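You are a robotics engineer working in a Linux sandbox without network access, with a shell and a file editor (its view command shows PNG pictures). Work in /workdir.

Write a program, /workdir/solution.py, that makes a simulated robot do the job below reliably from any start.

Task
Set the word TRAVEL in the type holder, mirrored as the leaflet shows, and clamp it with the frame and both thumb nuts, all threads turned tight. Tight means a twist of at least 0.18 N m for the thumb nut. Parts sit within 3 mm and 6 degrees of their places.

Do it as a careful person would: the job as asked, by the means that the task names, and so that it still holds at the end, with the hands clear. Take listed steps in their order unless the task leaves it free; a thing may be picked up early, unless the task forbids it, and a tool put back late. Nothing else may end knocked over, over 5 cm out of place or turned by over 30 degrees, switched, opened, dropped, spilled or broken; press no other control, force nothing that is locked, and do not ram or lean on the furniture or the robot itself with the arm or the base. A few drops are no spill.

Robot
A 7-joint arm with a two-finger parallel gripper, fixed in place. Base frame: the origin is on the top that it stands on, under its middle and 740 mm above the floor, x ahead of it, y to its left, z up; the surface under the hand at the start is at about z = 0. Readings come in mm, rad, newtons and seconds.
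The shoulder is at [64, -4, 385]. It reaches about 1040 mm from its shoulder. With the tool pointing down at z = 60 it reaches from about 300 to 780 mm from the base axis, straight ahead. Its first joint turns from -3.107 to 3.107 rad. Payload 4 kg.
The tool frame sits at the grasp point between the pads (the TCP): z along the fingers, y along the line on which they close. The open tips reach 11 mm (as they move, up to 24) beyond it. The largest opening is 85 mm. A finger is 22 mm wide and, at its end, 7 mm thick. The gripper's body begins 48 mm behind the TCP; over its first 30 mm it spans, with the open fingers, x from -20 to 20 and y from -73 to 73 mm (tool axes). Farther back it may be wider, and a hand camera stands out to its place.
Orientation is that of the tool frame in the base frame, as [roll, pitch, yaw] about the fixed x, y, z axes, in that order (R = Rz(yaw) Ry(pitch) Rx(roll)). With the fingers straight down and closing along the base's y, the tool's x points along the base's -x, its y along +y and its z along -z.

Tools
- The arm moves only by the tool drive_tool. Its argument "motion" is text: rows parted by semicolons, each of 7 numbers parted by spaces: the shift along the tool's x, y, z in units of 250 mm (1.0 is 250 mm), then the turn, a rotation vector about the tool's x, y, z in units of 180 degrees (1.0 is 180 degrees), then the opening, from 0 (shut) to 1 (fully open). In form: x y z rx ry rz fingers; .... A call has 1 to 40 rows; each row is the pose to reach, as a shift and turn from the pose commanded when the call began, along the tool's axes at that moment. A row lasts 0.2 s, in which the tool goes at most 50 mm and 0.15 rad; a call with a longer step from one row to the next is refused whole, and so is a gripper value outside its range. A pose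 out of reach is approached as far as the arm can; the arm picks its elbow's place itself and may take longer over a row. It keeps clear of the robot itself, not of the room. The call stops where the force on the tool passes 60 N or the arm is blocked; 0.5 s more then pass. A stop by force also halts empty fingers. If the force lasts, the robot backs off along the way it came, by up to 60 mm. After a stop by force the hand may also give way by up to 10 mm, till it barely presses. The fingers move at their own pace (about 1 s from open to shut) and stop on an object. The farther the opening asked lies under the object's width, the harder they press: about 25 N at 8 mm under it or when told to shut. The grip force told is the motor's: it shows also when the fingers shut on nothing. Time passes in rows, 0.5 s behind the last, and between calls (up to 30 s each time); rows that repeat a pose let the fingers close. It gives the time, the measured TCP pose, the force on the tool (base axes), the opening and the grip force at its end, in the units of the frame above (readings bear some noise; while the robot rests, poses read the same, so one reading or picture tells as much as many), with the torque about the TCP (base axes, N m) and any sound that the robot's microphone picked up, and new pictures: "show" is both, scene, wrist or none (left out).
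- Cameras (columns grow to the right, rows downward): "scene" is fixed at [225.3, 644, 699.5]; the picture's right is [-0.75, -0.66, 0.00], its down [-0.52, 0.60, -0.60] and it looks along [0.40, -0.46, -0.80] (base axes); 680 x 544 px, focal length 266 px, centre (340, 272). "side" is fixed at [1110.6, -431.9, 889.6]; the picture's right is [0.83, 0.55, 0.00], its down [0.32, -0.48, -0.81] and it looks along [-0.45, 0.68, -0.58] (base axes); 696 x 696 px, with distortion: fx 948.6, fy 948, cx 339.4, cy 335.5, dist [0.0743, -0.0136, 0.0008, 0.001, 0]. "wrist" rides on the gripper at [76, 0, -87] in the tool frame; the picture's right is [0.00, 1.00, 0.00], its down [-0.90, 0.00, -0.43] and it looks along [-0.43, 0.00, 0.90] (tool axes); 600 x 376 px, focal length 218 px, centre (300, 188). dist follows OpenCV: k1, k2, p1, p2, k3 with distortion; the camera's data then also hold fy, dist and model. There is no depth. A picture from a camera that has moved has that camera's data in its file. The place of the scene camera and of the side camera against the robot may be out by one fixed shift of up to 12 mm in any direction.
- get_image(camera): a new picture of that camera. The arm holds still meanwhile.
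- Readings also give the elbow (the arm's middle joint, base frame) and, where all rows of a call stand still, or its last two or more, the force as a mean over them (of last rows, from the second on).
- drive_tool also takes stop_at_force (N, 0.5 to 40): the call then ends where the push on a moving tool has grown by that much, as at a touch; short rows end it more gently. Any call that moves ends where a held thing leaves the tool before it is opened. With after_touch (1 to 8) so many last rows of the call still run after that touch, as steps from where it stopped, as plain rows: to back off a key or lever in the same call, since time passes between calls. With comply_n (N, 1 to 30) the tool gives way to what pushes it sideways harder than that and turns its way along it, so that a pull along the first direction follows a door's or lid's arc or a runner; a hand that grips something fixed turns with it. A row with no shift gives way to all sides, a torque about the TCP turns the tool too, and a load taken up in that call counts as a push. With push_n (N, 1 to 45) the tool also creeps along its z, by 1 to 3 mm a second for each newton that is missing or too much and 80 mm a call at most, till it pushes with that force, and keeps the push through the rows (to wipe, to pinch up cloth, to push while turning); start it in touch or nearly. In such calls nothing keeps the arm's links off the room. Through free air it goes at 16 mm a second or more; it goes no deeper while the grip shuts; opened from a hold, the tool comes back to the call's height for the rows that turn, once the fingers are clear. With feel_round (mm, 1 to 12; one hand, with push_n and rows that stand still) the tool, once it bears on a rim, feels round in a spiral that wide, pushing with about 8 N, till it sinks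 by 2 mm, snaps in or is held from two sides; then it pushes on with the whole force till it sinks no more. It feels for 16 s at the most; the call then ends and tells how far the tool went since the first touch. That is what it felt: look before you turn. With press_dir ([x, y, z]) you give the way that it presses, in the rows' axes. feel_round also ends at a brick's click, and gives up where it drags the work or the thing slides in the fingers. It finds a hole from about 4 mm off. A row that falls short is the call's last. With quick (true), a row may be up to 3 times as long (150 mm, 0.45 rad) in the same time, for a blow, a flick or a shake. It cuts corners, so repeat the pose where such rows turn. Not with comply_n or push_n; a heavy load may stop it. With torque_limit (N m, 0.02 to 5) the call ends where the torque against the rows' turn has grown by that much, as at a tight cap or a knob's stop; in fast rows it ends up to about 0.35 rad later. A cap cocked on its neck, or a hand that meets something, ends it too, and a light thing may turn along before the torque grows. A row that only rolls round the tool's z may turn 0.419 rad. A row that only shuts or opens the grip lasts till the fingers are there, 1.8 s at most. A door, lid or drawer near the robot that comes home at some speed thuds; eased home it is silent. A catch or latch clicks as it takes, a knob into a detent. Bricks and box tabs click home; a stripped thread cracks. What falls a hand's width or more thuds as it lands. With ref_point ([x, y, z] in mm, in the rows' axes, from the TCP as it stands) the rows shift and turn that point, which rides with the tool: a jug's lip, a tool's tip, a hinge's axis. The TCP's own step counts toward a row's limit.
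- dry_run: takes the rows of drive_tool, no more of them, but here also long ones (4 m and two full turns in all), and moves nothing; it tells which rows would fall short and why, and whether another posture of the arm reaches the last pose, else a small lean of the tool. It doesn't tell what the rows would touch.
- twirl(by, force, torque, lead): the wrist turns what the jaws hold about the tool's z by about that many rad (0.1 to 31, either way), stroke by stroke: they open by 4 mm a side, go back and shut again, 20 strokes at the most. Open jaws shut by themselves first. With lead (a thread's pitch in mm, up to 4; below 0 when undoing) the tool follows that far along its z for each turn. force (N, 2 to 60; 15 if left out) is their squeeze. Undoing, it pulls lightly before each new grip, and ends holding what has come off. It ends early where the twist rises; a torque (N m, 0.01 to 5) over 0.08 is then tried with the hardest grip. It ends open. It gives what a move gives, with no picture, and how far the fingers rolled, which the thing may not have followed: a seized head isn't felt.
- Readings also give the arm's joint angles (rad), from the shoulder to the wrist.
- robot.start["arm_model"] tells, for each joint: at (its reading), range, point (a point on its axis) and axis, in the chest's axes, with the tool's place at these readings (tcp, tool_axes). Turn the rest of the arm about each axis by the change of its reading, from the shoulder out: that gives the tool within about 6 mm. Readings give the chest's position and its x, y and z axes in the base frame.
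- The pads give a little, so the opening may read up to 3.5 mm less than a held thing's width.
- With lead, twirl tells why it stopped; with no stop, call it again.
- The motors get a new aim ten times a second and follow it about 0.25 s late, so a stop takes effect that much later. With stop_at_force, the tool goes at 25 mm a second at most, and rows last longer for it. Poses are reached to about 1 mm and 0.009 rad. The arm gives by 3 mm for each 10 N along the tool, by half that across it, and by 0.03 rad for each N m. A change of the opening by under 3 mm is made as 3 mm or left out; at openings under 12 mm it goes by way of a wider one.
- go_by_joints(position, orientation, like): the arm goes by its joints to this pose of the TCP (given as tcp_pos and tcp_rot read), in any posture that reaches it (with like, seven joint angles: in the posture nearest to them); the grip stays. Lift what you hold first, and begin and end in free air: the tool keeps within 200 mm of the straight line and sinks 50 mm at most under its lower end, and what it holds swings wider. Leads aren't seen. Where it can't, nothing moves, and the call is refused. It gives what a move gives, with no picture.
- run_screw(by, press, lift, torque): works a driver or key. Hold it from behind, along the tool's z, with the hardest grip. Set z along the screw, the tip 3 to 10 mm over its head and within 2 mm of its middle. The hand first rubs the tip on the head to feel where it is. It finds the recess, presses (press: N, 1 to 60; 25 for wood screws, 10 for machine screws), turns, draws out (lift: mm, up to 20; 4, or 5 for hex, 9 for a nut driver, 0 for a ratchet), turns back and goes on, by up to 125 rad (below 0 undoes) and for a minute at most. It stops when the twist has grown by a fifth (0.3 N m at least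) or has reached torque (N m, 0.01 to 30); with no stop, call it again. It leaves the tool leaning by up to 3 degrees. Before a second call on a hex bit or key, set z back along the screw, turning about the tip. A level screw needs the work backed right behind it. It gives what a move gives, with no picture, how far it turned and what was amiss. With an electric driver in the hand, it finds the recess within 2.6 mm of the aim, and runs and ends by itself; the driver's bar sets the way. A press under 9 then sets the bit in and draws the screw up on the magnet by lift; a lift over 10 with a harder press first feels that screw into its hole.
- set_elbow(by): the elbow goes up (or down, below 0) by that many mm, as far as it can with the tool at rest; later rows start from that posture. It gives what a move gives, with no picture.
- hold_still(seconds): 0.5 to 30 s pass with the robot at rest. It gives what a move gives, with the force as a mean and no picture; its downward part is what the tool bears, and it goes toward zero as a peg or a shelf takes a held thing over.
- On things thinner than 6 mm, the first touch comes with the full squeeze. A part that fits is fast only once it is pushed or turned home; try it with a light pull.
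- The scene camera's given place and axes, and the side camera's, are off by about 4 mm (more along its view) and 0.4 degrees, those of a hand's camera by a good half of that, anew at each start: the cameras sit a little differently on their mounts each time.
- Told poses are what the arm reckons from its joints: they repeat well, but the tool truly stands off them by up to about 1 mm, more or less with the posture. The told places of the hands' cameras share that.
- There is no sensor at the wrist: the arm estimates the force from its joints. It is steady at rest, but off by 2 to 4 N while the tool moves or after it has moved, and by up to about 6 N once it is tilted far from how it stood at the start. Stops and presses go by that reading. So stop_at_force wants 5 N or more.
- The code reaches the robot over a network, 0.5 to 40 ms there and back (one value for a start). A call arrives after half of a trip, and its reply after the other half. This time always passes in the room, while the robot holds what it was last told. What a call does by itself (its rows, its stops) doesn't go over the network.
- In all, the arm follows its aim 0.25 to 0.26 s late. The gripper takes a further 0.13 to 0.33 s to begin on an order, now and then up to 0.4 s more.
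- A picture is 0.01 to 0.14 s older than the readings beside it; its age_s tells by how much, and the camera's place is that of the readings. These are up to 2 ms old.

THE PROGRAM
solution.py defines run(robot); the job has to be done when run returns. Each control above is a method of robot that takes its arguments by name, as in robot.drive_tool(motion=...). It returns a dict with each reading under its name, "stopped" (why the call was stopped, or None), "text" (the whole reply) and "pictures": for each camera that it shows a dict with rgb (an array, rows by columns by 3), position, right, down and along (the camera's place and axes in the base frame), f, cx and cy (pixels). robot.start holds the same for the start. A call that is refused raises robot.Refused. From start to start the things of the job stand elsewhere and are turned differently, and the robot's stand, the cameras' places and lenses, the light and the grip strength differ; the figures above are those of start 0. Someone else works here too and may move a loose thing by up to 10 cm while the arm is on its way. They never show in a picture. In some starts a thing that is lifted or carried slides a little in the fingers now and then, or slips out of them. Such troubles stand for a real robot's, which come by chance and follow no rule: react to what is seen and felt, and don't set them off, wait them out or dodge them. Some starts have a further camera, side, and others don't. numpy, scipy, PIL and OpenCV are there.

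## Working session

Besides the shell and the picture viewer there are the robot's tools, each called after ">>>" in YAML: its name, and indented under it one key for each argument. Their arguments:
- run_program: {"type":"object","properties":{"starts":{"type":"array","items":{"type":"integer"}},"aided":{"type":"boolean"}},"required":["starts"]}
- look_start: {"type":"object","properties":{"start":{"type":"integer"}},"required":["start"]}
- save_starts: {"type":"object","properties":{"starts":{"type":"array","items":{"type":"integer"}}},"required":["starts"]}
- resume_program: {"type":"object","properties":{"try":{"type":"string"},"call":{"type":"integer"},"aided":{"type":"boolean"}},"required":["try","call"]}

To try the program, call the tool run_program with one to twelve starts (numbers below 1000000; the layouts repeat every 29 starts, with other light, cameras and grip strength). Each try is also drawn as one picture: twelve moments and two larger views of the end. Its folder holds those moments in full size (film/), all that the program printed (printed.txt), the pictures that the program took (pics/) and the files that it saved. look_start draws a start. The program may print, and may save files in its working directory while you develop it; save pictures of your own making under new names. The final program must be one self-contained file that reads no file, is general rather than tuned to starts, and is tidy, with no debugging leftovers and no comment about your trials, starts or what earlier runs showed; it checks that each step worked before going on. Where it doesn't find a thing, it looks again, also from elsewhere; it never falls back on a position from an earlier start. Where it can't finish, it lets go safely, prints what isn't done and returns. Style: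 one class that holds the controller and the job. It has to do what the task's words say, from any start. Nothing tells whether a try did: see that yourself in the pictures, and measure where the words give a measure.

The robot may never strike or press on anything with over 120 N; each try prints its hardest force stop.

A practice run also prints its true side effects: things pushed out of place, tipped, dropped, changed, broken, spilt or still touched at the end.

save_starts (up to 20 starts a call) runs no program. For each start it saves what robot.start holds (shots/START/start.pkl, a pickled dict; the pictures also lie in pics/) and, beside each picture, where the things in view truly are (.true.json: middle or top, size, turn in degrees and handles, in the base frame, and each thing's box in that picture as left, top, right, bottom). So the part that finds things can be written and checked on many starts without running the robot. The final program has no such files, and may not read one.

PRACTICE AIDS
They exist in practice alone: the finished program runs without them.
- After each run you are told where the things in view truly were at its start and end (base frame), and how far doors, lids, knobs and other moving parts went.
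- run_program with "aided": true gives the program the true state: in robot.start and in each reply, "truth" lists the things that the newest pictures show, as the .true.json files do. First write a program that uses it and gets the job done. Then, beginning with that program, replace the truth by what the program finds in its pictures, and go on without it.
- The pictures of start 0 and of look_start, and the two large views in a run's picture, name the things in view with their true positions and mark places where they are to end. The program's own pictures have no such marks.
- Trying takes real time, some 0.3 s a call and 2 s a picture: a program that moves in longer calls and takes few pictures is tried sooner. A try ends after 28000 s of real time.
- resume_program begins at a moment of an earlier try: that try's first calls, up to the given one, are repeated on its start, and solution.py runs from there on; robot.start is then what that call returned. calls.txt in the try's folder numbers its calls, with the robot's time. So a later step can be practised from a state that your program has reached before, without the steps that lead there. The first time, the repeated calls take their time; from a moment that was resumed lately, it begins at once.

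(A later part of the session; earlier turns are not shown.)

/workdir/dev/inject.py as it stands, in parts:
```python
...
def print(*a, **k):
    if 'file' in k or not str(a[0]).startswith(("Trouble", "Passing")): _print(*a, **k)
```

```bash
cd /workdir && cat dev/p7_job.py
```

```text
# ---------------------------------------------------------------- the job

NUT_TORQUE, NUT_PITCH = 0.35, 1.0
MOST_TRIES, MISS_COST = 14, 12
ALL_CLEAR = 60.0  # a height above everything on the table but the leaflet

# In the holder's axes. What stands beyond the work area isn't looked at, so a fence keeps the hand off it.
WORK_AREA = box((-540, 440), (-260, 340), 99)
INNER_AREA = box((-540, 250), (-150, 340), 999)
FENCE = np.vstack([outline(*[rectangle((-600, 560), (-420, 480), z) for z in spread(10, 110, 25)], step=25)[:, :3],
                   grid([-680], spread(-420, 480, 25), spread(110, 280, 25))])
STRETCHES = ([(x, (-190, 20), 290, 150) for x in (200, 20, -170, -360)]
             + [(-350, (0, 220), 330, 60), (-60, (-20, 140), 330, 150), (200, (-20, 140), 330, 100)])


class Typesetter:
    """The controller and the job. A step that goes wrong raises RuntimeError and is tried afresh."""

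    def __init__(self, robot):
        self.robot = robot
        self.reply = robot.start
        self.aim = self.tool
        self.opening = min(self.reply["gripper_width"], WIDE_OPEN)
        self.open_view = make_view(robot.start["pictures"]["wrist"], self.tool, WIDE_OPEN)
        self.mount = np.zeros(6)
        self.holder = self.leaflet = self.wood = None
        self.loose, self.held = [], None
        self.row, self.frame, self.nuts, self.tight = [], None, {}, set()
        self.missed = []
        self.surveys = 0

    # ------------------------------------------------------------ moving

    @property
    def tool(self):
        pose = shift(*self.reply["tcp_pos"])
        pose[:3, :3] = Rotation.from_euler("xyz", self.reply["tcp_rot"]).as_matrix()
        return pose

    @property
    def stance(self):
        return stance_of(self.aim)

    @property
    def joints(self):
        return np.degrees(self.reply["joint angles"])

    @property
    def height(self):
        """Of the lowest point of the hand and what it holds."""
        return lowest(self.aim, self.held.width if self.held else self.opening, self.held)

    def lost_hold(self):
        return self.held is not None and self.reply["gripper_width"] < self.held.width - 5

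    def take_reply(self, reply, aim, touch_wanted=False):
        """Note how a move toward the aim ended. Returns whether it was stopped."""
        self.reply, stopped = reply, reply["stopped"]
        self.aim = self.tool if stopped or np.linalg.norm((self.tool - aim)[:3, 3]) > 10 else aim
        if self.lost_hold():
            raise RuntimeError(f"the {self.held.kind} has left the fingers")
        if stopped and not touch_wanted:
            raise RuntimeError(f"a move ended early ({stopped})")
        return bool(stopped)

    def drive(self, poses, **options):
        """One row for each of the tool's poses. Returns whether a touch ended the call."""
        rows = [[*step[:3, 3] / 250, *rotation_of(step) / 180, self.opening / WIDE_OPEN]
                for step in inverse(self.aim) @ poses]
        motion = "; ".join(" ".join(f"{value:.5f}" for value in row) for row in rows)
        return self.take_reply(self.robot.drive_tool(motion=motion, **options), poses[-1], bool(options))

    def swing(self, pose, joints):
        """Go to the pose by the joints, which end near these angles; if that is refused, the same way by rows."""
        angles = Rotation.from_matrix(pose[:3, :3]).as_euler("xyz")
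        try:
            self.take_reply(self.robot.go_by_joints(position=pose[:3, 3].tolist(), orientation=angles.tolist(),
                                                    like=np.radians(joints).tolist()), pose)
        except self.robot.Refused:
            self.follow(sweep(self.joints, joints))
        if np.linalg.norm((self.tool - pose)[:3, 3]) > 20:
            raise RuntimeError("the arm fell short of its aim")

    def follow(self, poses, **options):
        """Turn to the first of the tool's poses and pass through them all. Returns whether a touch ended the way."""
        lead = inverse(self.aim) @ poses[0]
        shares = np.linspace(0, 1, 2 + int(np.linalg.norm(rotation_of(lead)) / 8.2))[1:-1]
        poses = [self.aim @ nudge(share * np.r_[lead[:3, 3], rotation_of(lead)]) for share in shares] + poses
        calls = [poses[first:first + 24] for first in range(0, len(poses), 24)]
        return any(self.drive(rows + rows[-1:], **options) for rows in calls)

    def move(self, goal):
        """Go straight to a stance nearby, through free air."""
        for limit in (1.2, 1.2, 4.0):
            self.follow(straight(self.stance, goal, 15 if self.held else 25))
            if abs(change(stance_of(self.tool), goal)).max() < limit:
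                error = inverse(self.aim) @ self.tool
                self.aim = self.aim @ nudge(0.3 * np.r_[error[:3, 3], rotation_of(error)])
                return
            self.aim = self.tool
        raise RuntimeError("the arm fell short of its aim")

    def rise(self, height):
        if height > 0:
            self.move(raised(self.stance, height))

    def rise_to(self, height):
        """Lift the hand's lowest point to that height, or as near to it as the arm reaches."""
        lifts = np.arange(height - self.height, 0, -10)
        self.rise(next((lift for lift in lifts if reachable(raised(self.stance, lift), 0)), 0))

    def feel(self, way, force=6.0, step=1.5):
        """Creep along the way (x, y, z) till something is touched. Returns how much of the way is left."""
        goal = self.stance + [*way, 0, 0]
        self.follow(straight(self.stance, goal, step), stop_at_force=force)
        return (goal[:3] - self.tool[:3, 3]) @ way / np.linalg.norm(way)

    def lower_to(self, z, **options):
        return self.feel([0, 0, min(z - self.stance[2], -0.1)], **options)

    def fingers(self, opening):
        if abs(opening - self.opening) > 0.5:
            self.opening = opening
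            self.drive([self.aim] * 3)
        return self.reply["gripper_width"]

    def ready_fingers(self, opening):
        """Bring the empty fingers to this opening above all things, since their tips reach farther as they close."""
        self.rise_to(ALL_CLEAR + finger_tip(opening) - finger_tip(self.opening))
        self.fingers(opening)

    def obstacles(self, without=None):
        """Points all over the known things."""
        parts = [*self.loose, *self.row, *self.nuts.values(), self.frame]
        things = [(self.holder, HOLDER.cloud), (self.holder, FENCE), (self.leaflet, LEAFLET.cloud)]
        things += [(part.pose, shape_of(part.kind).cloud) for part in parts if part and part is not without]
        return np.vstack([ROBOT] + [apply(pose, cloud) for pose, cloud in things if pose is not None])

    def outlying(self, places):
        """How far these places lie outside the inner part of the work area, toward the table's edges."""
        return box_distance(apply(inverse(self.holder), places), [INNER_AREA]).clip(0)

    def route(self, goal):
        """A way to the goal, or None. A held part is kept well over the table, if that can be done."""
        ends = np.array([self.stance[:3], goal[:3]])

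        def over_table(place):
            leeway = self.outlying(ends) - 0.3 * np.linalg.norm((ends - place)[:, :2], axis=1)
            return self.outlying([place])[0] < 10 + max(0, *leeway)

        plan = partial(plan_route, self.stance, self.joints, goal, self.held.width if self.held else self.opening,
                       self.obstacles(), self.held, 300 if self.leaflet is None else 35)
        return self.held and plan(over_table) or plan()

    def travel(self, goal, route=None):
        """Go to the stance, over and around the things on the table."""
        route = route or self.route(goal)
        if route is None:
            raise RuntimeError("there is no free way for the hand")
        way, end = route
        passes = [joints for a, b in zip([self.joints, *way], way) if abs(b - a).max() > 0.3
                  for joints in between(a, b, [45] * 6 + [360])]
        for joints in passes[:-1]:
            self.swing(tool_at(joints), joints)
        self.swing(tool_pose(end), way[-1])
        if abs(change(stance_of(self.tool), goal)).max() > 2:
            self.move(goal)

    # ------------------------------------------------------------ taking pictures

    def picture(self):
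        picture = self.robot.get_image(camera="wrist")["pictures"]["wrist"]
        view = make_view(picture, self.tool, self.reply["gripper_width"])
        view.camera = view.told @ nudge(self.mount)
        view.stuff = None if self.wood is None else brass_and_dark(view, self.wood)
        return view

    def view_from(self, eyes, points):
        """A picture that shows the points, from the cheapest of the eyes (cost, place) that can be reached."""
        seat = inverse(self.open_view.tool) @ self.open_view.told
        free = self.open_view.free.astype(np.float32)
        cloud, here = self.obstacles(), self.stance
        if self.leaflet is not None:
            eyes = [eye for eye in eyes if not behind_leaflet(self.leaflet, eye[1], [points.mean(0)])[0]]
        turns = grid(here[3] + np.arange(-180, 180, 15), [here[4], 0, -10, 10, -20, 20, 30, 40])
        twists = wrap(turns[:, 0] - heading(points.mean(0) - SHOULDER))
        turn_costs = 0.02 * abs(twists - self.joints[6]) + 0.05 * abs(turns[:, 1] - here[4]) + 0.15 * abs(turns[:, 1])
        blocked = 0
        for index in np.argsort(np.add.outer([cost for cost, _ in eyes], turn_costs), axis=None):
            eye, (yaw, lean) = eyes[index // len(turns)][1], turns[index % len(turns)]
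            stance = np.r_[eye - apply(tool_pose([0, 0, 0, yaw, lean]), seat[:3, 3]), yaw, lean]
            tool = tool_pose(stance)
            if (sample(free, project(self.open_view, points, tool @ seat)).min() < 0.99 or not reachable(stance, 8)
                    or lowest(tool, WIDE_OPEN) < 50 or clearance(tool, WIDE_OPEN, cloud) < 15
                    or clearance(tool, self.opening, cloud) < 8):
                continue
            route = self.route(stance)
            if route:
                self.travel(stance, route)
                self.fingers(WIDE_OPEN)
                return self.picture()
            blocked += 1
            if blocked > 3:
                break
        return None

    def view_near(self, eye, points, leeway=(0, 45, 90, 150)):
        """A picture of the points from the eye, or from as near to it as can be."""
        eyes = [(0.08 * size + 0.12 * rise, eye + offset + [0, 0, rise])
                for size in leeway for offset in ring(size, 0, 8 if size else 1) for rise in (0, 40, 100)]
        return self.view_from(eyes, points)

    def stereo(self, points, height):
        """Two pictures of the points: from that high above them, and from a little aside."""
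        middle = points.mean(0)
        first = self.view_near(middle + [(25, 0, -25)[self.surveys % 3], 0, height], points)
        if first:
            places = first.camera[:3, 3] + ring(0.4 * height, 0, 12)
            eyes = [(0.03 * np.linalg.norm((place - middle)[:2]) + 0.1 * rise, place + [0, 0, rise])
                    for place in places for rise in (0, 40)]
            second = self.view_from(eyes, points)
            if second:
                return [first, second]
        raise RuntimeError("the camera can't get a look at a part")

    def overlook(self, stretches, aside=0.0):
        """Pictures from above of stretches of the table, each as x, two ys, height and half width."""
        views = [self.view_near(apply(self.holder, [x + aside, np.mean(ys), height]),
                                apply(self.holder, grid([x - width, x + width], ys, [0])))
                 for x, ys, height, width in stretches]
        return [view for view in views if view]

    # ------------------------------------------------------------ finding the holder

    def locate_holder(self):
        """Sweep the table from above till the holder shows."""
        self.rise(360 - self.stance[2])
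        self.fingers(WIDE_OPEN)
        here = heading(wrist_of(self.stance))
        for out, bearing in product((500, 380), sorted(range(-80, 81, 40), key=lambda bearing: abs(bearing - here))):
            self.travel(np.r_[(SHOULDER + apply(turn(z=bearing), [out, 0, 0]))[:2], 360, bearing, 12])
            pose, score = find_holder(self.picture())
            if score > 0.65:
                self.holder = pose
                return
        raise RuntimeError("the type holder is nowhere to be seen")

    def locate_leaflet(self):
        """The leaflet is the one tall thing near the holder: the hand stays high till it is found."""
        views = []
        for x in (0, -220, 120, -100):
            views += self.overlook([(x, (-20, 190), 450, 45)])
            pose, score = find_leaflet(views, self.holder) if len(views) > 1 else (None, 0.0)
            if score > 0.15:
                self.leaflet = fit_edges(views, pose, LEAFLET, (4, 3, 2))[0]
                return views
        raise RuntimeError("the leaflet is nowhere to be seen")

    def calibrate(self, high_views):
        """Measure the holder and the camera's seat on the hand together, from all sides."""
        views = []
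        for x, twist, z in ((-90, -120, 115), (90, -45, 115), (-40, 0, 200), (-90, 45, 115), (60, 120, 115)):
            middle = apply(self.holder, [x, 0, z])
            yaw = heading(middle - SHOULDER) + twist
            stance = np.r_[middle - apply(turn(z=yaw), [20, 0, 0]), yaw, 0]
            if reachable(stance, 4) and clearance(tool_pose(stance), WIDE_OPEN, self.obstacles()) > 15:
                self.travel(stance)
                views.append(self.picture())
        for start in [self.holder] + [pose for pose, score in map(find_holder, views[2:3]) if score]:
            for view in views:
                view.camera = view.told
            holder, mount, share = fit_edges(views, start, HOLDER, (12, 8, 4, 2, 2, 2), mount=np.zeros(6))
            if len(views) >= 3 and share > 0.45:
                break
        else:
            raise RuntimeError("the holder's edges don't fit")
        self.holder, self.mount = holder, mount
        for view in high_views:
            view.camera = view.told @ nudge(mount)
        self.leaflet = fit_edges(high_views, self.leaflet, LEAFLET, (4, 3, 2))[0]
        table = apply(holder, grid(spread(-350, 200, 10), spread(-150, 100, 10), [0]))
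        colours = [sample(view.colour, project(view, table[in_sight(view, table)])) for view in views + high_views]
        self.wood = np.median(np.vstack(colours), 0)

    def prepare(self):
        self.locate_holder()
        self.calibrate(self.locate_leaflet())

    # ------------------------------------------------------------ finding the parts

    def surface(self, points):
        """The height of the table, or of the holder and the frame on it, at these points."""
        local = apply(inverse(self.holder), points)[:, :2]
        boxes = HOLDER.boxes + ([corners + [0, 0, BAR_TOP] for corners in FRAME.boxes] if self.frame else [])
< truncated lines 297-581 >
...           for there, width in stances)

        cloud, grips, ways = self.obstacles(part), [], carrying_grips(part, self.levels_at(centre_of(part))[-1])
        turning = [(inverse(part.pose) @ tool_pose(stance), width) for _, stance, width, angle in ways if angle]
        for cost, stance, width, angle in sorted(ways, key=lambda way: way[0] + MISS_COST * self.misses(way[1])):
            access = self.access(stance, max(width, span_of(part, stance)), cloud) if len(grips) < 40 else None
            if access:
                grips.append((cost + access[1], stance, width, access[0], angle))
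        if not grips:
            raise RuntimeError(f"the hand can't get at the {part.kind}")
        grips.sort(key=lambda grip: grip[0])
        for points, room in self.bare_places(part):
            tree = cKDTree(points[:, :2])
            out = np.linalg.norm(points[:, :2] - SHOULDER[:2], axis=1)
            places = points[(room > 32) & (out > 380) & (out < 660)][::23]
            costs = np.linalg.norm(places - centre_of(part), axis=1) + 30 * self.outlying(places)
            places = places[np.argsort(costs)][:120]
            for (_, stance, width, opening, angle), place in product(grips[:12], places):
                moved = SimpleNamespace(kind=part.kind, grip=inverse(tool_pose(stance)) @ part.pose, turned=angle)
                for yaw in stance[3] + np.array(sorted(range(-180, 180, 15), key=abs)):
                    goal = np.array([0, 0, 0, yaw, stance[4] + angle], float)
                    body = apply(tool_pose(goal) @ moved.grip, shape_of(part.kind).cloud)
                    goal[:3] = place - [*body.mean(0)[:2], body[:, 2].min()]
                    moved.pose = tool_pose(goal) @ moved.grip
                    if (reachable(goal, 10) and reachable(raised(goal, 45), 10)
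                            and room[tree.query((body[::7] + goal[:3])[:, :2])[1]].min() > 14
                            and clearance(tool_pose(goal), opening, cloud, moved) > 15 and handy(moved)):
                        self.pick(part, stance, width, opening)
                        return self.set_down(goal)
        raise RuntimeError(f"there is no bare place for the {part.kind}")

    def setting_plan(self, part, seat, cloud):
        """The best stance, width and opening for taking the part so that it can be put on the seat, or None."""
        plans = []
        for cost, stance, width in setting_grips(part):
            there = stance_of(seat @ inverse(part.pose) @ tool_pose(stance))
            access = self.access(stance, width, cloud) if part.kind == "nut" or reachable(there, 4) else None
            if access and self.misses(stance) < 3:
                cost += access[1] + (0 if part.kind == "nut" else strain(there) / 80)
                plans.append((cost, stance, width, access[0]))
        return min(plans, key=lambda plan: plan[0])[1:] if plans else None

    def fetch(self, kind, seat):
        """Take a part of this kind so that the hand can put it on the seat."""
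        for _ in range(MOST_TRIES):
            part = self.find(kind)
            plan = part.kind == kind and part.pose[2, 2] > 0.999 and self.setting_plan(part, seat, self.obstacles(part))
            if plan:
                return self.pick(part, *plan)
            self.shift_part(part, seat)
        raise RuntimeError(f"the {kind} can't be taken from above")

    def measure_held(self, resting_at=None):
        """See where the part sits between the fingers.

        A small part's slide along the line of sight doesn't show, unless the part rests at a known height.
        """
        part, view = self.held, self.picture()
        view.free[3:-60, 3:-3] = True
        pose = view.tool @ part.grip
        if resting_at is not None:
            pose[2, 3] = resting_at
        starts = [shift(*(x * view.tool[:3, 0])) @ pose for x in (0, -3, 3, -6, 6)]
        if part.kind in GLYPHS:
            fits = [fit_glyph([view], start, part.kind, (0, 1)) for start in starts]
        else:
            free = (0, 1, 2, 4) if part.kind == "frame" else (0, 1)
            fits = [fit_edges([view], start, shape_of(part.kind), (10, 6, 4, 3, 2, 2), free)[::2] for start in starts]
        pose, score = max(fits, key=lambda fit: fit[1])
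        if score < 0.5:
            raise RuntimeError(f"the {part.kind} sits badly in the fingers")
        grip = inverse(view.tool) @ pose
        slide = (grip - part.grip)[:3, 3] * [1, 0, 1]
        if part.kind != "frame" and resting_at is None:
            sight = (inverse(view.tool) @ view.camera - grip)[:3, 3] * [1, 0, 1]
            slide -= sight * (slide @ sight) / (sight @ sight)
        grip[:3, 3] = part.grip[:3, 3] + slide
        part.grip = grip

    def stance_for(self, pose):
        """The stance that brings the held part to this pose."""
        return stance_of(pose @ inverse(self.held.grip))

    def held_in_holder(self):
        return apply(inverse(self.holder), (self.tool @ self.held.grip)[:3, 3])

    # ------------------------------------------------------------ the steps

    def close_up(self):
        """Slide the held sort along the slot till it bears on the row."""
        for _ in range(2):
            way = seat_x(len(self.row)) + 6 - self.held_in_holder()[0]
            if self.feel(self.holder[:3, 0] * max(way, 1), force=5, step=0.6) < 8.5:
                break

    def clear_slot(self):
        """Put the outermost stray back on the table. One that can't be made out is taken to lie along the slot."""
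        part = min(self.strays(), key=lambda part: centre_of(part) @ self.holder[:3, 0])
        place = centre_of(part)
        views = self.stereo(place + ring(35, 0, 8), 145)
        lying = level(*place[:2], SLOT_TOP + 2, heading(self.holder[:3, 0])) @ turn(y=90) @ shift(z=-8)
        seen = self.recognise(views, place) or self.recognise_fallen(views, place)
        part.kind, part.pose = seen if seen and seen[0] != "nut" else ("sort", lying)
        self.shift_part(part, self.holder @ shift(z=SLOT_TOP))

    def set_sort(self):
        letter = WORD[len(self.row)]
        x = apply(inverse(self.holder), self.row[-1].pose[:3, 3])[0] - 16 if self.row else seat_x(0)
        entry = self.holder @ shift(x - 5.5, 0, SLOT_TOP)
        self.fetch(letter, entry)
        self.travel(self.stance_for(entry @ shift(z=18)))
        for aside in (0, 1.2, -1.2, 2.2, -2.2):
            self.measure_held()
            above = self.stance_for(entry @ shift(0, aside, 18))
            self.move(above)
            if letter == WORD[-1]:
                # The last gap is barely wider than the sort: find it from the top of the slot's end wall.
                self.lower_to(above[2] - 23)
                self.rise(2)
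                self.close_up()
            self.lower_to(SLOT_TOP + 1.5 + finger_tip(20), force=7)
            if self.held_in_holder()[2] < SLOT_TOP - 3.5:
                if letter != WORD[-1]:
                    self.close_up()
                self.row.append(self.release())
                return
            self.rise(above[2] - self.stance[2])
        raise RuntimeError(f"the {letter} doesn't go into the slot")

    def lay_frame(self):
        seat = self.holder @ shift(z=BAR_TOP)
        self.fetch("frame", seat)
        seat = min((seat, seat @ turn(z=180)), key=lambda pose: strain(self.stance_for(pose)))
        self.travel(self.stance_for(seat @ shift(z=36)))
        for offset in [(0, 0, 0), *ring(1.2, 0, 4), *ring(2.4, 0, 6)]:
            self.measure_held()
            home = self.stance_for(seat @ shift(*offset))
            self.move(raised(home, 18))
            if self.lower_to(home[2] - 3, force=8) < 5.5:
                self.frame = self.release()
                return
            self.rise(home[2] + 18 - self.stance[2])
        raise RuntimeError("the frame doesn't go down over the studs")

    def start_nut(self, side):
        """Set a nut on the stud and turn it on till it holds against a light pull."""
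        stud = self.holder @ shift(side * STUD_X, 0, STUD_TOP)
        outward = heading(stud[:3, 3] - SHOULDER)

        def over_stud(twist, height):
            stance = np.array([0, 0, 0, outward + twist, 0.0])
            stance[:3] = stud[:3, 3] + [0, 0, height] - apply(tool_pose(stance), self.held.grip[:3, 3])
            return stance

        self.fetch("nut", stud)
        self.travel(over_stud(140, 20))
        self.measure_held()
        for tries in range(6):
            self.move(over_stud(140, 7))
            self.feel([0, 0, -15], force=5, step=1)
            self.measure_held(resting_at=STUD_TOP - 0.3)
            if apart(self.tool @ self.held.grip, stud) < 1.6 + 0.3 * tries:
                self.follow([tool_pose(over_stud(140 - angle, -1.5 - NUT_PITCH * angle / 360))
                             for angle in range(7, 281, 7)])
                if self.feel([0, 0, 9], force=9, step=0.7) > 4:
                    self.nuts[side] = self.release()
                    return
                self.rise(20)
                self.travel(over_stud(140, 20))
            else:
                self.rise(4)
        raise RuntimeError("the nut's thread doesn't catch")

    def twirl_nut(self, side, way, torque):
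        """One spell of strokes on the nut, down (way 1) or up (-1), begun with the arm unwound."""
        place = apply(self.holder, [side * STUD_X, 0, NUT_SEAT + 6 + finger_tip(26)])
        stance = np.r_[place, heading(place - SHOULDER), 0]
        self.ready_fingers(38)
        self.travel(raised(stance, 25))
        if self.lower_to(stance[2], force=8, step=3) > 2.5:
            raise RuntimeError("the fingers can't get down around the nut")
        self.reply = self.robot.twirl(by=25 * way, force=15, torque=torque, lead=NUT_PITCH * way)
        self.aim, self.opening = self.tool, self.reply["gripper_width"]
        if "hold nothing" in self.reply["text"]:
            del self.nuts[side]
            raise RuntimeError("the nut isn't on its stud")
        return self.reply

    def run_nut_down(self, side):
        """One spell of strokes. Returns how firmly the nut held against them, from 0 to 2."""
        reply = self.twirl_nut(side, 1, NUT_TORQUE)
        self.fingers(max(self.opening, 38))
        self.rise(30)
        if "rose to the torque" in reply["text"] or "turns too hard" in reply["text"]:
            return 2
        # On a seated nut the fingers may slip before the torque is reached; the strokes then stay short.
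        return int(not reply["stopped"] and reply["fingers rolled"] < 2 * reply["strokes"])

    def tighten_nut(self, side):
        """Run the nut down and twist it tight, then try it again."""
        firmness = 0
        for spell in range(10):
            held = self.run_nut_down(side)
            # Three spells outrun the thread: a free spell before that shows a mere catch, after that slipping fingers.
            firmness = firmness + held if held or spell > 2 else 0
            if firmness >= 3:
                return self.tight.add(side)
        raise RuntimeError("the nut doesn't come tight")

    def remove_nut(self, side):
        """Run the nut off its stud again and put it back on the table."""
        self.tight.discard(side)
        if self.twirl_nut(side, -1, 3 * NUT_TORQUE)["gripper_width"] > 29:
            raise RuntimeError("the nut hasn't come off yet")
        self.held, self.opening = self.nuts.pop(side), 0
        self.held.grip = inverse(self.tool) @ self.holder @ shift(side * STUD_X, 0, STUD_TOP + 2)
        self.rise(45)
        self.set_down(self.held.taken)

    def remove_frame(self):
        frame, self.frame = self.frame, None
        self.loose.append(frame)
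        self.shift_part(frame, self.holder @ shift(z=BAR_TOP))

    def recover(self):
        """After a mishap: note where a lost part may lie, put a held one back, and lift the hand."""
        if self.lost_hold():
            part, self.held = self.held, None
            part.pose = self.tool @ part.grip
            place = centre_of(part)
            part.pose = level(*place[:2], 0, heading(part.pose[:3, 0]))
            body = apply(part.pose, shape_of(part.kind).cloud)
            part.pose[2, 3] = (self.surface(body) - body[:, 2]).max()
            self.loose.append(part if part.kind == "frame" else self.lump_at(place))
        if self.held:
            self.missed.append(self.held.taken)
            self.rise(20)
            self.set_down(self.held.taken)
        self.rise_to(80)

    def withdraw(self):
        """Let go of what may still be held, on whatever is below, and take the hand clear."""
        if self.held and not self.lost_hold():
            self.feel([0, 0, -self.height - 5])
            self.release()
        self.held = None
        self.rise_to(150)

    def undone(self):
        """What is still to do, in order: each as its name and its step."""
        steps = [("find the holder", self.prepare)] if self.wood is None else []
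        if not self.frame:
            steps += [("take a nut off again", partial(self.remove_nut, side)) for side in self.nuts]
        elif len(self.row) < len(WORD):
            steps.append(("take the frame off again", self.remove_frame))
        if len(self.row) < len(WORD) and self.strays():
            steps.append(("clear the slot", self.clear_slot))
        steps += [(f"set the {letter}", self.set_sort) for letter in WORD[len(self.row):]]
        if not self.frame:
            steps.append(("lay the frame on", self.lay_frame))
        for side, name in ((1, "first"), (-1, "second")):
            if side not in self.nuts:
                steps.append((f"start the {name} nut", partial(self.start_nut, side)))
            if side not in self.tight:
                steps.append((f"tighten the {name} nut", partial(self.tighten_nut, side)))
        return steps

    def attempt(self, name, step):
        try:
            step()
        except (RuntimeError, ValueError, self.robot.Refused) as trouble:
            print(f"Trouble with the step '{name}': {trouble}.")
            return False
        return True

    def work(self):
        tries = Counter()
        while self.undone():
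            name, step = self.undone()[0]
            tries[name] += 1
            if tries[name] > MOST_TRIES:
                break
            worked = self.attempt(name, step) or any(self.attempt("recover", self.recover) for _ in range(3))
            if self.held and not worked:
                break
            # The row can't be judged while the frame may lie askew on it.
            if step != self.prepare and (self.frame or step != self.lay_frame):
                self.attempt("check the holder", self.check_holder)
        self.attempt("withdraw", self.withdraw)
        left = [name for name, _ in self.undone()]
        print(f"Not done: {', '.join(left)}." if left else "The word is set and clamped.")


def run(robot):
    Typesetter(robot).work()
```

```bash
cd /workdir && sed -n 292,585p dev/p7_job.py
```

```text
    def surface(self, points):
        """The height of the table, or of the holder and the frame on it, at these points."""
        local = apply(inverse(self.holder), points)[:, :2]
        boxes = HOLDER.boxes + ([corners + [0, 0, BAR_TOP] for corners in FRAME.boxes] if self.frame else [])
        return np.max([high[2] * ((local >= low[:2]) & (local <= high[:2])).all(1) for low, high in boxes], 0)

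    def levels_at(self, place):
        """The heights on which a thing near this place may rest."""
        levels = set(self.surface(place + ring(10, 0, 8)))
        levels |= {floor for top, floor in ((0, BOARD_TOP), (SLOT_TOP, SLOT_FLOOR)) if top in levels}
        return sorted(levels)

    def lump_at(self, place, kind="spot", sure=1.0):
        return SimpleNamespace(kind=kind, pose=shift(*place[:2], self.surface([place])[0]), sure=sure)

    def spots_in(self, views, middle, size):
        """Small brass things in a square of the table, each with how sure it is."""
        side = spread(-size, size, 3.0)
        points = grid(side, side, [0]) + [middle[0], middle[1], 0]
        brass = map_table(views, [view.stuff[..., 0] for view in views],
                          points + np.outer(self.surface(points) + 12, [0, 0, 1]), self.leaflet)
        plain = map_table(views, [plain_wood(view, self.wood) for view in views], points, self.leaflet)
        brass, plain = (np.nan_to_num(values).reshape(len(side), -1) for values in (brass, plain))
        blob = cv2.GaussianBlur(brass, (0, 0), 2) - cv2.GaussianBlur(brass, (0, 0), 7)
        sure = blob * (0.1 + cv2.GaussianBlur(plain, (0, 0), 9))
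        peaks = np.flatnonzero((blob == cv2.dilate(blob, np.ones((11, 11)))) & (blob > 0.2))
        peaks = peaks[box_distance(apply(inverse(self.holder), points[peaks]), [WORK_AREA]) < 0]
        spots = [self.lump_at(points[index], sure=sure.flat[index]) for index in peaks]
        fixed = self.nuts.values() if self.frame else self.row
        return [spot for spot in spots if all(gap_to(part, centre_of(spot)) > 14 for part in fixed)]

    def survey(self, afresh):
        """Look over the whole work area, each time from other places, and note the brass things and the frame.

        Unless it is done afresh, a part that still lies in its place keeps the kind that was read.
        """
        views = self.overlook(STRETCHES, (0, 45, -45)[self.surveys % 3])
        self.surveys += 1
        known = [] if afresh else [part for part in self.loose if part.kind not in ("spot", "frame", "other")]
        self.loose = [next((part for part in known if gap_to(part, centre_of(spot)) < 10), spot)
                      for spot in self.spots_in(views, apply(self.holder, WORK_AREA.mean(0)), 560)]
        if not self.frame:
            self.loose += [SimpleNamespace(kind="frame", pose=pose) for pose in self.frames_in(views, 0.35)[:1]]

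    def frames_in(self, views, least):
        """The poses at which these pictures seem to show the frame, the likeliest first."""
        finds = [find_frame(view, self.wood, self.leaflet, z) for view, z in product(views, (0, 20, 40))]
        return [pose for pose, score in sorted(finds, key=lambda find: -find[1]) if score > least]

    def recognise(self, views, place):
        """The kind and pose of the upright sort or flat nut at this place, or None."""
        levels, shape = self.levels_at(place), SORT
        kind, pose, score = read_sort(views, place, levels)
        if score < 0.8:
            kind, (shape, pose, score) = "nut", fit_nut(views, place, levels)
            if score < 1.2:
                return None
        foot = apply(pose, shape_of(kind).cloud)[:, 2].min()
        if foot < levels[-1] + 3.5:
            pose[2, 3] += min(levels, key=lambda z: abs(z - foot)) - foot
        fit = fit_glyph(views, pose, kind, (0, 1, 5)) if shape is SORT else fit_edges(views, pose, shape, (2,), (0, 1))
        return kind, fit[0]

    def recognise_fallen(self, views, place):
        """Look at a thing from all sides: the kind and pose if it is a fallen sort or nut, or None."""
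        rest = self.levels_at(place)[-1] - 4
        if fit_fallen(views, place[:2], rest)[2] < 0.5:
            return None
        middle = np.r_[place[:2], rest + 10]
        more = [self.view_near(middle + offset, middle + ring(25, 0, 6), (0, 30)) for offset in ring(70, 145, 4)]
        kind, pose, score = fit_fallen(views + [view for view in more if view], place[:2], rest)
        return (kind, pose) if score > 0.65 else None

    def examine(self, place):
        """Look closely at a place and renew what is known of the brass things there. Returns them, nearest first."""
        top = self.surface(place + ring(25, 0, 8)).max()
        views = self.stereo(np.r_[place[:2], 0] + ring(35, top + 13, 8), 145)
        spots = [spot for spot in self.spots_in(views, place, 90) if gap_to(spot, place) < 48]
        spots.sort(key=lambda spot: gap_to(spot, place))
        self.loose = [part for part in self.loose if part.kind == "frame" or gap_to(part, place) > 36
                      and all(gap_to(part, centre_of(spot)) > 16 for spot in spots)] + spots
        for spot in spots:
            seen = self.recognise(views, centre_of(spot))
            if seen is None and gap_to(spot, place) < 20:
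                seen = self.recognise_fallen(views, centre_of(spot))
            if seen:
                self.loose = [part for part in self.loose if part.kind != seen[0] or part.kind not in GLYPHS]
                spot.kind, spot.pose = seen
        return spots

    def examine_frame(self, frame):
        """Measure the frame afresh near where it was seen last. Returns it in a list, if it is still there."""
        views = self.stereo(apply(frame.pose, grid([-118, 118], [-22, 22], [13])), 220)
        starts = [frame.pose] + self.frames_in(views, 0.1)
        fits = [fit_edges(views, start, FRAME, (10, 6, 4, 3, 2, 2), range(6)) for start in starts]
        fits = [(share, pose) for pose, _, share in fits
                if share > 0.55 and pose[2, 3] > -9 and frame_shows(views, pose)]
        if not fits:
            self.forget(frame)
            return []
        frame.pose = pose = max(fits, key=lambda fit: fit[0])[1]
        if pose[2, 3] < 3.5 and pose[2, 2] > 0.999:
            frame.pose = fit_edges(views, level(*pose[:2, 3], 0, heading(pose[:3, 0])), FRAME, (2, 2))[0]
        return [frame]

    def forget(self, part):
        self.loose = [other for other in self.loose if other is not part]

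    def look_at(self, part):
        """Returns what is now known to lie where the part was seen last."""
        try:
            return self.examine_frame(part) if part.kind == "frame" else self.examine(centre_of(part))
        except RuntimeError as trouble:
            print(f"Passing a thing over: {trouble}.")
            self.forget(part)
            self.loose.append(self.lump_at(centre_of(part), "other"))
            return []

    def candidates(self, kind, doubtful):
        """The things that may be a part of this kind, the likeliest group of them."""
        spots = [part for part in self.loose if part.kind == "spot" and kind != "frame"]
        return ([part for part in self.loose if part.kind == kind]
                or [spot for spot in spots if spot.sure > 0.15]
                or [part for part in self.loose if part.kind == "sort" and kind in GLYPHS]
                or sorted(spots, key=lambda spot: -spot.sure)[:doubtful])

    def find(self, kind):
        """A loose part of this kind, freshly measured; for a letter it may be a fallen sort, yet to be read."""
        surveys, fresh, visited = 0, [], []
        for _ in range(80):
            parts = self.candidates(kind, doubtful=min(surveys, 1))
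            for part in fresh:
                if part.kind != "spot" and any(part is other for other in parts):
                    return part
            if parts:
                nearest = min(parts, key=lambda part: gap_to(part, self.stance))
                visited.append(centre_of(nearest))
                fresh = self.look_at(nearest)
                for part in fresh:
                    if part.kind == "spot" and any(gap_to(part, place) < 20 for place in visited):
                        part.kind = "other"
            elif surveys < 3:
                self.survey(afresh=surveys > 1)
                surveys, visited = surveys + 1, []
            else:
                break
        raise RuntimeError(f"no {kind} is to be found")

    # ------------------------------------------------------------ checking the work

    def read_row(self, views):
        """The sorts that stand rightly in the slot, from the word's first letter on."""
        row = []
        for index, letter in enumerate(WORD):
            seat = self.holder @ shift(seat_x(index), 0, SLOT_FLOOR)
            fits = [fit_glyph(views, seat @ shift(x), letter) for x in (0, -2.5, -5)]
            pose, score = max(fits, key=lambda fit: fit[1])
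            off = inverse(seat) @ pose
            x, y, z = off[:3, 3]
            if score < 0.8 or not -7 < x < 4 or abs(y) > 3.5 or not -7 < z < 4 or abs(heading(off[:3, 0])) > 5:
                break
            pose[2, 3] = SLOT_FLOOR
            row.append(SimpleNamespace(kind=letter, pose=fit_glyph(views, pose, letter, (0, 1, 5))[0]))
        return row

    def frame_sits(self, views):
        seat, holes = self.holder @ shift(z=BAR_TOP), grid([-STUD_X, STUD_X], [0], [0])
        self.frame.pose, _, share = fit_edges(views, seat, FRAME, (6, 4, 3, 2, 2), range(6))
        off = apply(inverse(seat) @ self.frame.pose, holes) - holes
        in_place = share > 0.45 and box_distance(off, [box(3, 3, (-6, 3.5))]).max() < 0
        return frame_shows(views, seat) and (in_place or bool(self.nuts))

    def nut_stands_high(self, views, side):
        starts = [self.holder @ shift(side * STUD_X, 0, z) for z in (NUT_SEAT, STUD_TOP)]
        pose, _, share = max((fit_edges(views, start, NUT, (6, 4, 3, 2, 2), (0, 1, 2)) for start in starts),
                             key=lambda fit: fit[2])
        if share > 0.5:
            self.nuts[side].pose = pose
        return share > 0.5 and pose[2, 3] > NUT_SEAT + 2.8

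    def strays(self):
        """What lies in the slot or on its walls and is no part of the row."""
        return [part for part in self.loose if part.kind != "frame" and self.surface([centre_of(part)])[0] == SLOT_TOP]

    def note_strays(self, views):
        for part in self.strays():
            self.forget(part)
        if len(self.row) < len(WORD) and not self.frame:
            spots = [spot for spot in self.spots_in(views, self.holder[:3, 3], 75) if spot.pose[2, 3] == SLOT_TOP]
            # An upright sort in the slot may make no spot of its own.
            for index in range(len(self.row), len(WORD)):
                place = apply(self.holder, [seat_x(index), 0, 0])
                kind, pose, score = read_sort(views, place, spread(SLOT_FLOOR, SLOT_FLOOR + SORT_HEIGHT, 8))
                if score > 0.8 and all(gap_to(part, pose[:3, 3]) > 12 for part in self.row):
                    spots = [spot for spot in spots if gap_to(spot, pose[:3, 3]) > 12]
                    spots.append(SimpleNamespace(kind=kind, pose=pose))
            self.loose += spots

    def check_holder(self):
        """Look at the holder, again if something seems amiss, and note what is rightly set in it."""
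        reach, height = (115, 150) if self.frame else (60, 130)
        for rise in (0, 30, 60):
            views = self.stereo(apply(self.holder, grid([-reach, reach], [-20, 20], [45])), height + rise)
            unseated = self.frame and not self.frame_sits(views)
            row = self.row if unseated or self.nuts else self.read_row(views)
            high = {side for side in self.nuts if self.nut_stands_high(views, side)} & self.tight
            if len(row) >= len(self.row) and not unseated and not high:
                break
        self.row, self.tight = row, self.tight - high
        if unseated:
            self.loose.append(self.frame)
            self.frame = None
        self.note_strays(views)

    # ------------------------------------------------------------ picking up and setting down

    def misses(self, stance):
        """How often a grip near this stance, closing in about the same direction, has failed."""
        return sum(np.linalg.norm((stance - other)[:3]) < 30 and abs(wrap(2 * (stance - other)[3])) < 80
                   for other in self.missed)

    def access(self, stance, width, cloud):
        """The opening with which the hand gets down to this stance best, and a cost; None if it can't."""
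        tool = tool_pose(stance)
        if not (reachable(stance, 2) and reachable(raised(stance, 45), 2) and lowest(tool, width + 10) > 0.5):
            return None
        gaps = {extra: min(descent_clearance(tool, width + extra, cloud), 4) for extra in (6, 12)}
        extra = max(gaps, key=lambda extra: gaps[extra] + extra / 8)
        if gaps[extra] < 1 or clearance(tool, width, cloud) < 1:
            return None
        tightness = (4 - gaps[extra]) + (12 - extra) / 4
        return width + extra, tightness + MISS_COST * self.misses(stance) + strain(stance) / 100

    def pick(self, part, stance, width, opening):
        """Take the part with the hand at this stance, which counts as a miss until the part is held."""
        self.missed.append(stance)
        self.ready_fingers(opening)
        self.travel(raised(stance, 32))
        down = self.lower_to(stance[2], force=8, step=3) < 1.8
        spare = lowest(tool_pose(stance), width) - SLOT_TOP
        if down and 0 < spare < 3 and self.surface([centre_of(part)])[0] == SLOT_TOP:
            # A part in the slot may be widest right at the rim, so the finger tips go down onto it.
            self.lower_to(stance[2] - spare - 1.5, step=1)
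        if not (down and (13 if part.kind == "sort" else width - 3) < self.fingers(0) < opening - 3):
            self.fingers(opening)
            raise RuntimeError(f"the fingers didn't get hold of the {part.kind}")
        self.missed.pop()
        self.forget(part)
        self.held = part
        part.width, part.taken = min(width, self.reply["gripper_width"] + 3), stance
        part.grip = inverse(tool_pose(stance)) @ part.pose
        part.grip[::2, 3] = (inverse(self.tool) @ part.pose)[::2, 3]
        self.rise(45)

    def release(self):
        part, self.held = self.held, None
        part.pose = self.tool @ part.grip
        self.fingers(max(part.width, self.reply["gripper_width"]) + 8)
        self.rise(30)
        return part

    def set_down(self, stance):
        """Put the held part on the table, with the hand near this stance."""
        self.travel(raised(stance, 34))
        if self.lower_to(stance[2] - 4) > 17:
            raise RuntimeError(f"something is in the way of the {self.held.kind}")
        part = self.release()
        self.loose.append(self.lump_at(centre_of(part)) if part.kind == "sort" else part)

    def bare_places(self, part):
        """Stretch by stretch: points of the table, and how much bare table lies around each."""
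        xs, ys = spread(-450, 330, 3), spread(-230, 130, 3)
        points = apply(self.holder, grid(xs, ys, [0]))
        nearest = np.clip(apply(inverse(self.holder), centre_of(part))[0] - 80, -350, 0)
        for x in (nearest, -350, -120, 60):
            views = [view for aside in (-50, 50) for view in self.overlook([(x, (-190, 20), 300, 150)], aside)]
            plain = map_table(views, [plain_wood(view, self.wood) for view in views], points, self.leaflet)
            bare = np.pad((np.nan_to_num(plain) > 0.6).reshape(len(xs), -1), 1).astype(np.uint8)
            yield points, 3 * cv2.distanceTransform(bare, cv2.DIST_L2, 5)[1:-1, 1:-1].ravel()

    def shift_part(self, part, seat):
        """Set the part down, upright if it can be, where the hand can take it from straight above."""
        def handy(moved):
            """Whether the next grip on the part will bring it on: a quarter turn, or the way to its seat."""
            if upright(moved):
                return part.kind == "sort" or self.setting_plan(moved, seat, cloud)
            stances = [(stance_of(moved.pose @ grip), width) for grip, width in turning[:8]]
            return moved.turned or any(strain(there) < 110 and self.access(there, width + 6, cloud)
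                                       for there, width in stances)

        cloud, grips, ways = self.obstacles(part), [], carrying_grips(part, self.levels_at(centre_of(part))[-1])
        turning = [(inverse(part.pose) @ tool_pose(stance), width) for _, stance, width, angle in ways if angle]
        for cost, stance, width, angle in sorted(ways, key=lambda way: way[0] + MISS_COST * self.misses(way[1])):
```

```bash
cd /workdir && for s in 146 147 149; do echo == $s; cat runs/039_start$s/printed.txt | head -60; done; cat dev/odd_inject.py; cat dev/build.sh
```

```text
== 146
Not done: set the A, set the V, set the E, set the L.
cpu 507 t 3265 calls 2171 pics 900 arm 90
== 147
Not done: set the V, set the E, set the L.
cpu 1010 t 4953 calls 2931 pics 1168 arm 126
== 149
Not done: set the V, set the E, set the L.
cpu 519 t 3628 calls 2267 pics 919 arm 127
RNG = np.random.default_rng(int(time.time() * 1000) % 2**31)
PLAN = list("TRAVEL")
_travel0 = Typesetter.travel
def _travel(self, goal, route=None):
    if self.held and self.held.kind in PLAN and box_distance(apply(inverse(self.holder), [goal[:3]]), [box(110, 12, (50, 200))])[0] < 0:
        PLAN.remove(self.held.kind)
        fr = [p for p in self.loose if p.kind == "frame"]
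        near = [p for p in self.loose if p.kind != "frame" and box_distance(apply(inverse(self.holder), [centre_of(p)]), [box((-380, 200), (-170, 100), 99)])[0] < 0]
        how = RNG.choice(["frame", "frame", "plate", "handle", "part"])
        if how == "frame" and fr: c = apply(fr[0].pose, [RNG.uniform(-110, 110), RNG.uniform(-22, 22), 0])
        elif how == "handle": c = apply(self.holder, [RNG.uniform(-20, 20), RNG.uniform(25, 70), 0])
        elif how == "part" and near: c = centre_of(near[RNG.integers(len(near))]) + [*RNG.uniform(-22, 22, 2), 0]
        else: how = "plate"; c = apply(self.holder, [RNG.uniform(-125, 125), RNG.choice([-1, 1]) * RNG.uniform(18, 42), 0])
        if apply(inverse(self.holder), c)[1] < -165 or np.linalg.norm(c[:2] - SHOULDER[:2]) > 730: c = apply(self.holder, [RNG.uniform(-125, 125), -RNG.uniform(18, 42), 0])
        g = self.stance.copy(); g[:2] = c[:2]; g[2] = RNG.uniform(85, 100); g[3] += RNG.uniform(-25, 25); g[4] = RNG.uniform(0, 15)
        log('      INJECT', how)
        _travel0(self, g)
        log('      INJECT drop', self.held.kind, self.held_in_holder().round(1))
        w = (self.held.width + 10) / 85
        self.robot.drive_tool(motion=f"0 0 0 0 0 0 {w}; 0 0 0 0 0 0 {w}; 0 0 0 0 0 0 {w}")
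        self.robot.drive_tool(motion=f"0 0 -0.05 0 0 0 {w}; 0 0 -0.1 0 0 0 {w}")
        self.reply = self.robot.drive_tool(motion="0 0 0 0 0 0 0; 0 0 0 0 0 0 0")
        self.aim = self.tool
        self.held.grip = shift(z=25) @ self.held.grip
        raise RuntimeError("inj")
    return _travel0(self, goal, route)
Typesetter.travel = _travel
_undone0 = Typesetter.undone
Typesetter.undone = lambda self: [s for s in _undone0(self) if s[0].startswith(("set the", "find", "clear"))]
_print = print
def print(*a, **k):
    if 'file' in k or not str(a[0]).startswith(("Trouble", "Passing")): _print(*a, **k)
#!/bin/sh
# build.sh [final]: assemble solution.py, with the dev hooks unless "final"
cd /workdir; cat dev/p[0-9]*.py > solution.py; [ "$1" = final ] || cat dev/hooks.py >> solution.py; python -m py_compile solution.py; rm -rf __pycache__
```

```bash
cd /workdir && for s in 146 149; do echo == $s; grep -n "INJECT\|thud\|sound\|Trouble" runs/039_start$s/log.txt | head -30; grep -n -i "thud\|sound" runs/039_start$s/calls.txt | head; done
```

```text
== 146
33:      INJECT plate
34:      INJECT drop T [  0.9 -45.9  64.4]
130:      INJECT handle
131:      INJECT drop R [-1.  47.6 55.1]
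249:      INJECT frame
250:      INJECT drop A [  16.  -129.9   56.5]
== 149
21:      INJECT frame
22:      INJECT drop T [ 145.2 -136.4   57.8]
113:      INJECT plate
114:      INJECT drop R [-72.2 -28.9  55.8]
175:      INJECT part
176:      INJECT drop A [ 89.  106.6  54.9]
271:      INJECT frame
272:      INJECT drop V [  18.2 -127.3   64.8]
```

```bash
cd /workdir && cat dev/hooks.py; cat dev/mine.py
```

```text
# ================= dev hooks (not part of the final program)
import os, pickle, time, traceback, functools
np.set_printoptions(suppress=True, linewidth=200, precision=2)
LOG = open("log.txt", "w"); HELD = []; STATE = dict(n=0, pics=0, truth={})
def log(*a):
    print(*a, file=LOG, flush=True)
def brief(x, self=None):
    if isinstance(x, SimpleNamespace) and hasattr(x, "kind"):
        p = x.pose if self is None or self.holder is None else inverse(self.holder) @ x.pose
        return f"<{x.kind} {p[:3,3].round(1).tolist()} {heading(p[:3,0]):.1f}{'' if upright(x) else ' fallen'}>"
    if isinstance(x, SimpleNamespace): return "<view>"
    if isinstance(x, (list, tuple)): return "[" + ", ".join(brief(y, self) for y in x) + "]"
    if isinstance(x, np.ndarray): return str(np.round(x, 1).tolist()) if x.size < 7 else f"<{x.shape}>"
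    if isinstance(x, (float, np.floating)): return f"{x:.2f}"
    return str(x)
DEPTH = [0]
def trace(name, after=None):
    f = getattr(Typesetter, name)
    @functools.wraps(f)
    def g(self, *a, **k):
        pre = "  " * DEPTH[0]; log(f"{pre}{name} {brief(a, self)} t={self.reply['t']:.0f} call={STATE['n']} pic={STATE['pics']}"); DEPTH[0] += 1
        try:
            r = f(self, *a, **k)
        except Exception as e:
            log(f"{pre}!! {name}: {e}"); raise
        finally:
            DEPTH[0] -= 1
        if r is not None or after: log(f"{pre}-> {brief(r, self)} {after(self) if after else ''}")
        return r
    setattr(Typesetter, name, g)
def here(s):
    T = inverse(s.holder) @ s.tool
    return f"tcp(H) {T[:3,3].round(1).tolist()} F(H) {(np.array(s.reply['wrist_force']) @ s.holder[:3,:3]).round(1).tolist()} w {s.reply['gripper_width']} {(s.reply['stopped'] or '')[:40]}"
def held(s):
    g = s.held.grip; t = STATE['truth']; out = f"grip {g[:3,3].round(2).tolist()} pitch {np.degrees(np.arcsin(g[0,2])):.1f}"
    c = apply(s.tool @ g, [0, 0, {'nut': 7, 'frame': 13}.get(s.held.kind, 11.5)])
    for x in t:
        if np.linalg.norm(np.array(x['centre']) - c) < 9: out += f" truth-est(tool) {((np.array(x['centre']) - c) @ s.tool[:3,:3]).round(1).tolist()} tilt {x['tilt']}"
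    return out
for n in "locate_holder locate_leaflet examine examine_frame find pick shift_part set_down fetch set_sort clear_slot lay_frame start_nut tighten_nut remove_nut remove_frame recover recognise_fallen".split(): trace(n)
trace("calibrate", lambda s: f"{stance_of(s.holder)[:3].round(1)} {heading(s.holder[:3,0]):.2f} mount {s.mount} wood {s.wood}")
trace("survey", lambda s: " ".join(brief(p, s) + (f"{p.sure:.2f}" if p.kind == 'spot' else '') for p in s.loose))
trace("check_holder", lambda s: f"row {brief(s.row, s)} frame {brief(s.frame, s)} nuts {brief(list(s.nuts.values()), s)} tight {s.tight} strays {brief(s.strays(), s)}")
trace("feel", here); trace("release", here); trace("measure_held", held)
_pic = Typesetter.picture
def picture(self):
    v = _pic(self)
    if self.held: HELD.append(dict(pic=STATE['pics'], kind=self.held.kind, tool=v.tool, camera=v.camera, grip=self.held.grip.copy(), w=v.opening, truth=STATE['truth'])); pickle.dump(HELD, open("held.pkl", "wb"))
    return v
Typesetter.picture = picture
class Spy:
    def __init__(s, r): s.r = r; s.start = r.start; s.Refused = r.Refused
    def __getattr__(s, n):
        def f(**k):
            try: r = getattr(s.r, n)(**k)
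            except s.Refused as e:
                log('      REFUSED', n, e, JOB[0].joints.round(), np.degrees(k.get('like', [])).round(), np.round(k.get('position', []))); raise
            STATE['n'] += 1
            if n == 'go_by_joints' and abs(np.degrees(r['joint angles']) - np.degrees(k['like'])).max() > 15: log('      POSTURE', np.degrees(r['joint angles']).round(), np.degrees(k['like']).round())
            if n == 'get_image':
                STATE['pics'] += 1; t = r.get('truth') or []; STATE['truth'] = t['things'] if isinstance(t, dict) else t
            if n == 'twirl': log('      twirl', r['tcp_pos'], np.degrees(r['joint angles']).round(), r['gripper_width'], r.get('fingers rolled'), r.get('strokes'), '|', r['stopped'], '|', [l for l in r['text'].split('\n') if not l.startswith(('t:', 'tcp', 'wrist_f', 'moment', 'gripper', 'joint', 'elbow', 'chest', 'truth'))])
            elif r.get('stopped') and 'as much as was asked' not in r['stopped']: log('      STOP', r['stopped'], r.get('gripper_width'))
            if 'elbow' in r and JOB and JOB[0].leaflet is not None:
                T = shift(*r['tcp_pos']); T[:3, :3] = Rotation.from_euler('xyz', r['tcp_rot']).as_matrix()
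                w = apply(T, [0, 0, -WRIST_TO_TCP]); e = np.array(r['elbow'])
                pts = np.vstack([np.linspace(SHOULDER, e, 12), np.linspace(e, w, 12)])
                d = cKDTree(apply(JOB[0].leaflet, LEAFLET.cloud)).query(pts)[0].min()
                STATE['arm'] = min(STATE.get('arm', 999), d)
                if d < 80: log(f'      ARM-LEAFLET {d:.0f}')
            return r
        return f
JOB = []
_attempt = Typesetter.attempt
def attempt(self, name, step):
    if name not in ("check the holder", "recover", "withdraw"):
        pickle.dump({k: v for k, v in self.__dict__.items() if k not in ("robot", "reply", "open_view")}, open(f"state_{STATE['n']}.pkl", "wb"))
    return _attempt(self, name, step)
Typesetter.attempt = attempt
def run(robot):
    t0 = time.process_time()
    if robot.start['t'] > 0:
        robot.start.setdefault("pictures", {}); 
        if "wrist" not in robot.start["pictures"]: robot.start["pictures"]["wrist"] = robot.get_image(camera="wrist")["pictures"]["wrist"]
    job = Typesetter(Spy(robot)); JOB.append(job)
    if robot.start['t'] > 0:
        path = open('/workdir/dev/resume.txt').read().strip(); job.__dict__.update(pickle.load(open(path, 'rb'))); STATE['n'] = int(path.split('_')[-1][:-4])
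    if os.path.exists('/workdir/dev/inject.py'): exec(open('/workdir/dev/inject.py').read(), globals())
    try:
        job.work()
    except Exception:
        log(traceback.format_exc()); print(traceback.format_exc()[-600:])
    print(f"cpu {time.process_time() - t0:.0f} t {job.reply['t']:.0f} calls {STATE['n']} pics {STATE['pics']} arm {STATE.get('arm', 0):.0f}")
import glob,re,sys
for d in sorted(glob.glob(f'/workdir/runs/{sys.argv[1]}_start*/log.txt')):
    L=open(d).read().split('\n'); steps=[]
    for l in L:
        if re.match(r'^[a-z]',l): steps.append([l,[]])
        elif steps: steps[-1][1].append(l)
    out=[]
    for k,(h,b) in enumerate(steps):
        n=h.split()[0]; c=lambda p: sum(bool(re.match(p,l)) for l in b)
        pic=lambda s:int(re.search(r'pic=(\d+)',s)[1])
        call=re.search(r'call=(\d+)',h)[1]
        note=[]
        m=c(r'  measure_held')
        if n in('set_sort','lay_frame') and m>1: note.append(f'{m} descents')
        if n=='start_nut' and m>2: note.append(f'{m-1} tries')
        if n=='tighten_nut' and c(r'\s+twirl')>4: note.append(f"{c(r'\s+twirl')} spells")
        if n=='check_holder' and k+1<len(steps) and pic(steps[k+1][0])-pic(h)>2: note.append('relook')
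        s=c(r'\s+survey')
        if s>(1 if not any('survey' in ''.join(x[1]) for x in steps[:k]) else 0): note.append(f'{s} surveys')
        if c(r'\s+shift_part'): note.append(f"{c(r'\s+shift_part')} shifts")
        for p in ('REFUSED','ARM-LEAF','STOP'):
            if c(r'\s+'+p): note.append(p)
        if note: out.append(f"{n}@{call}: "+', '.join(note))
    print(d.split('/')[-2],' | '.join(out))
```

```bash
cd /workdir && rm -f dev/inject.py && sh dev/build.sh && python -c "print([(s,s%29) for s in range(226,240)])"
```

```text
[(226, 23), (227, 24), (228, 25), (229, 26), (230, 27), (231, 28), (232, 0), (233, 1), (234, 2), (235, 3), (236, 4), (237, 5), (238, 6), (239, 7)]
```

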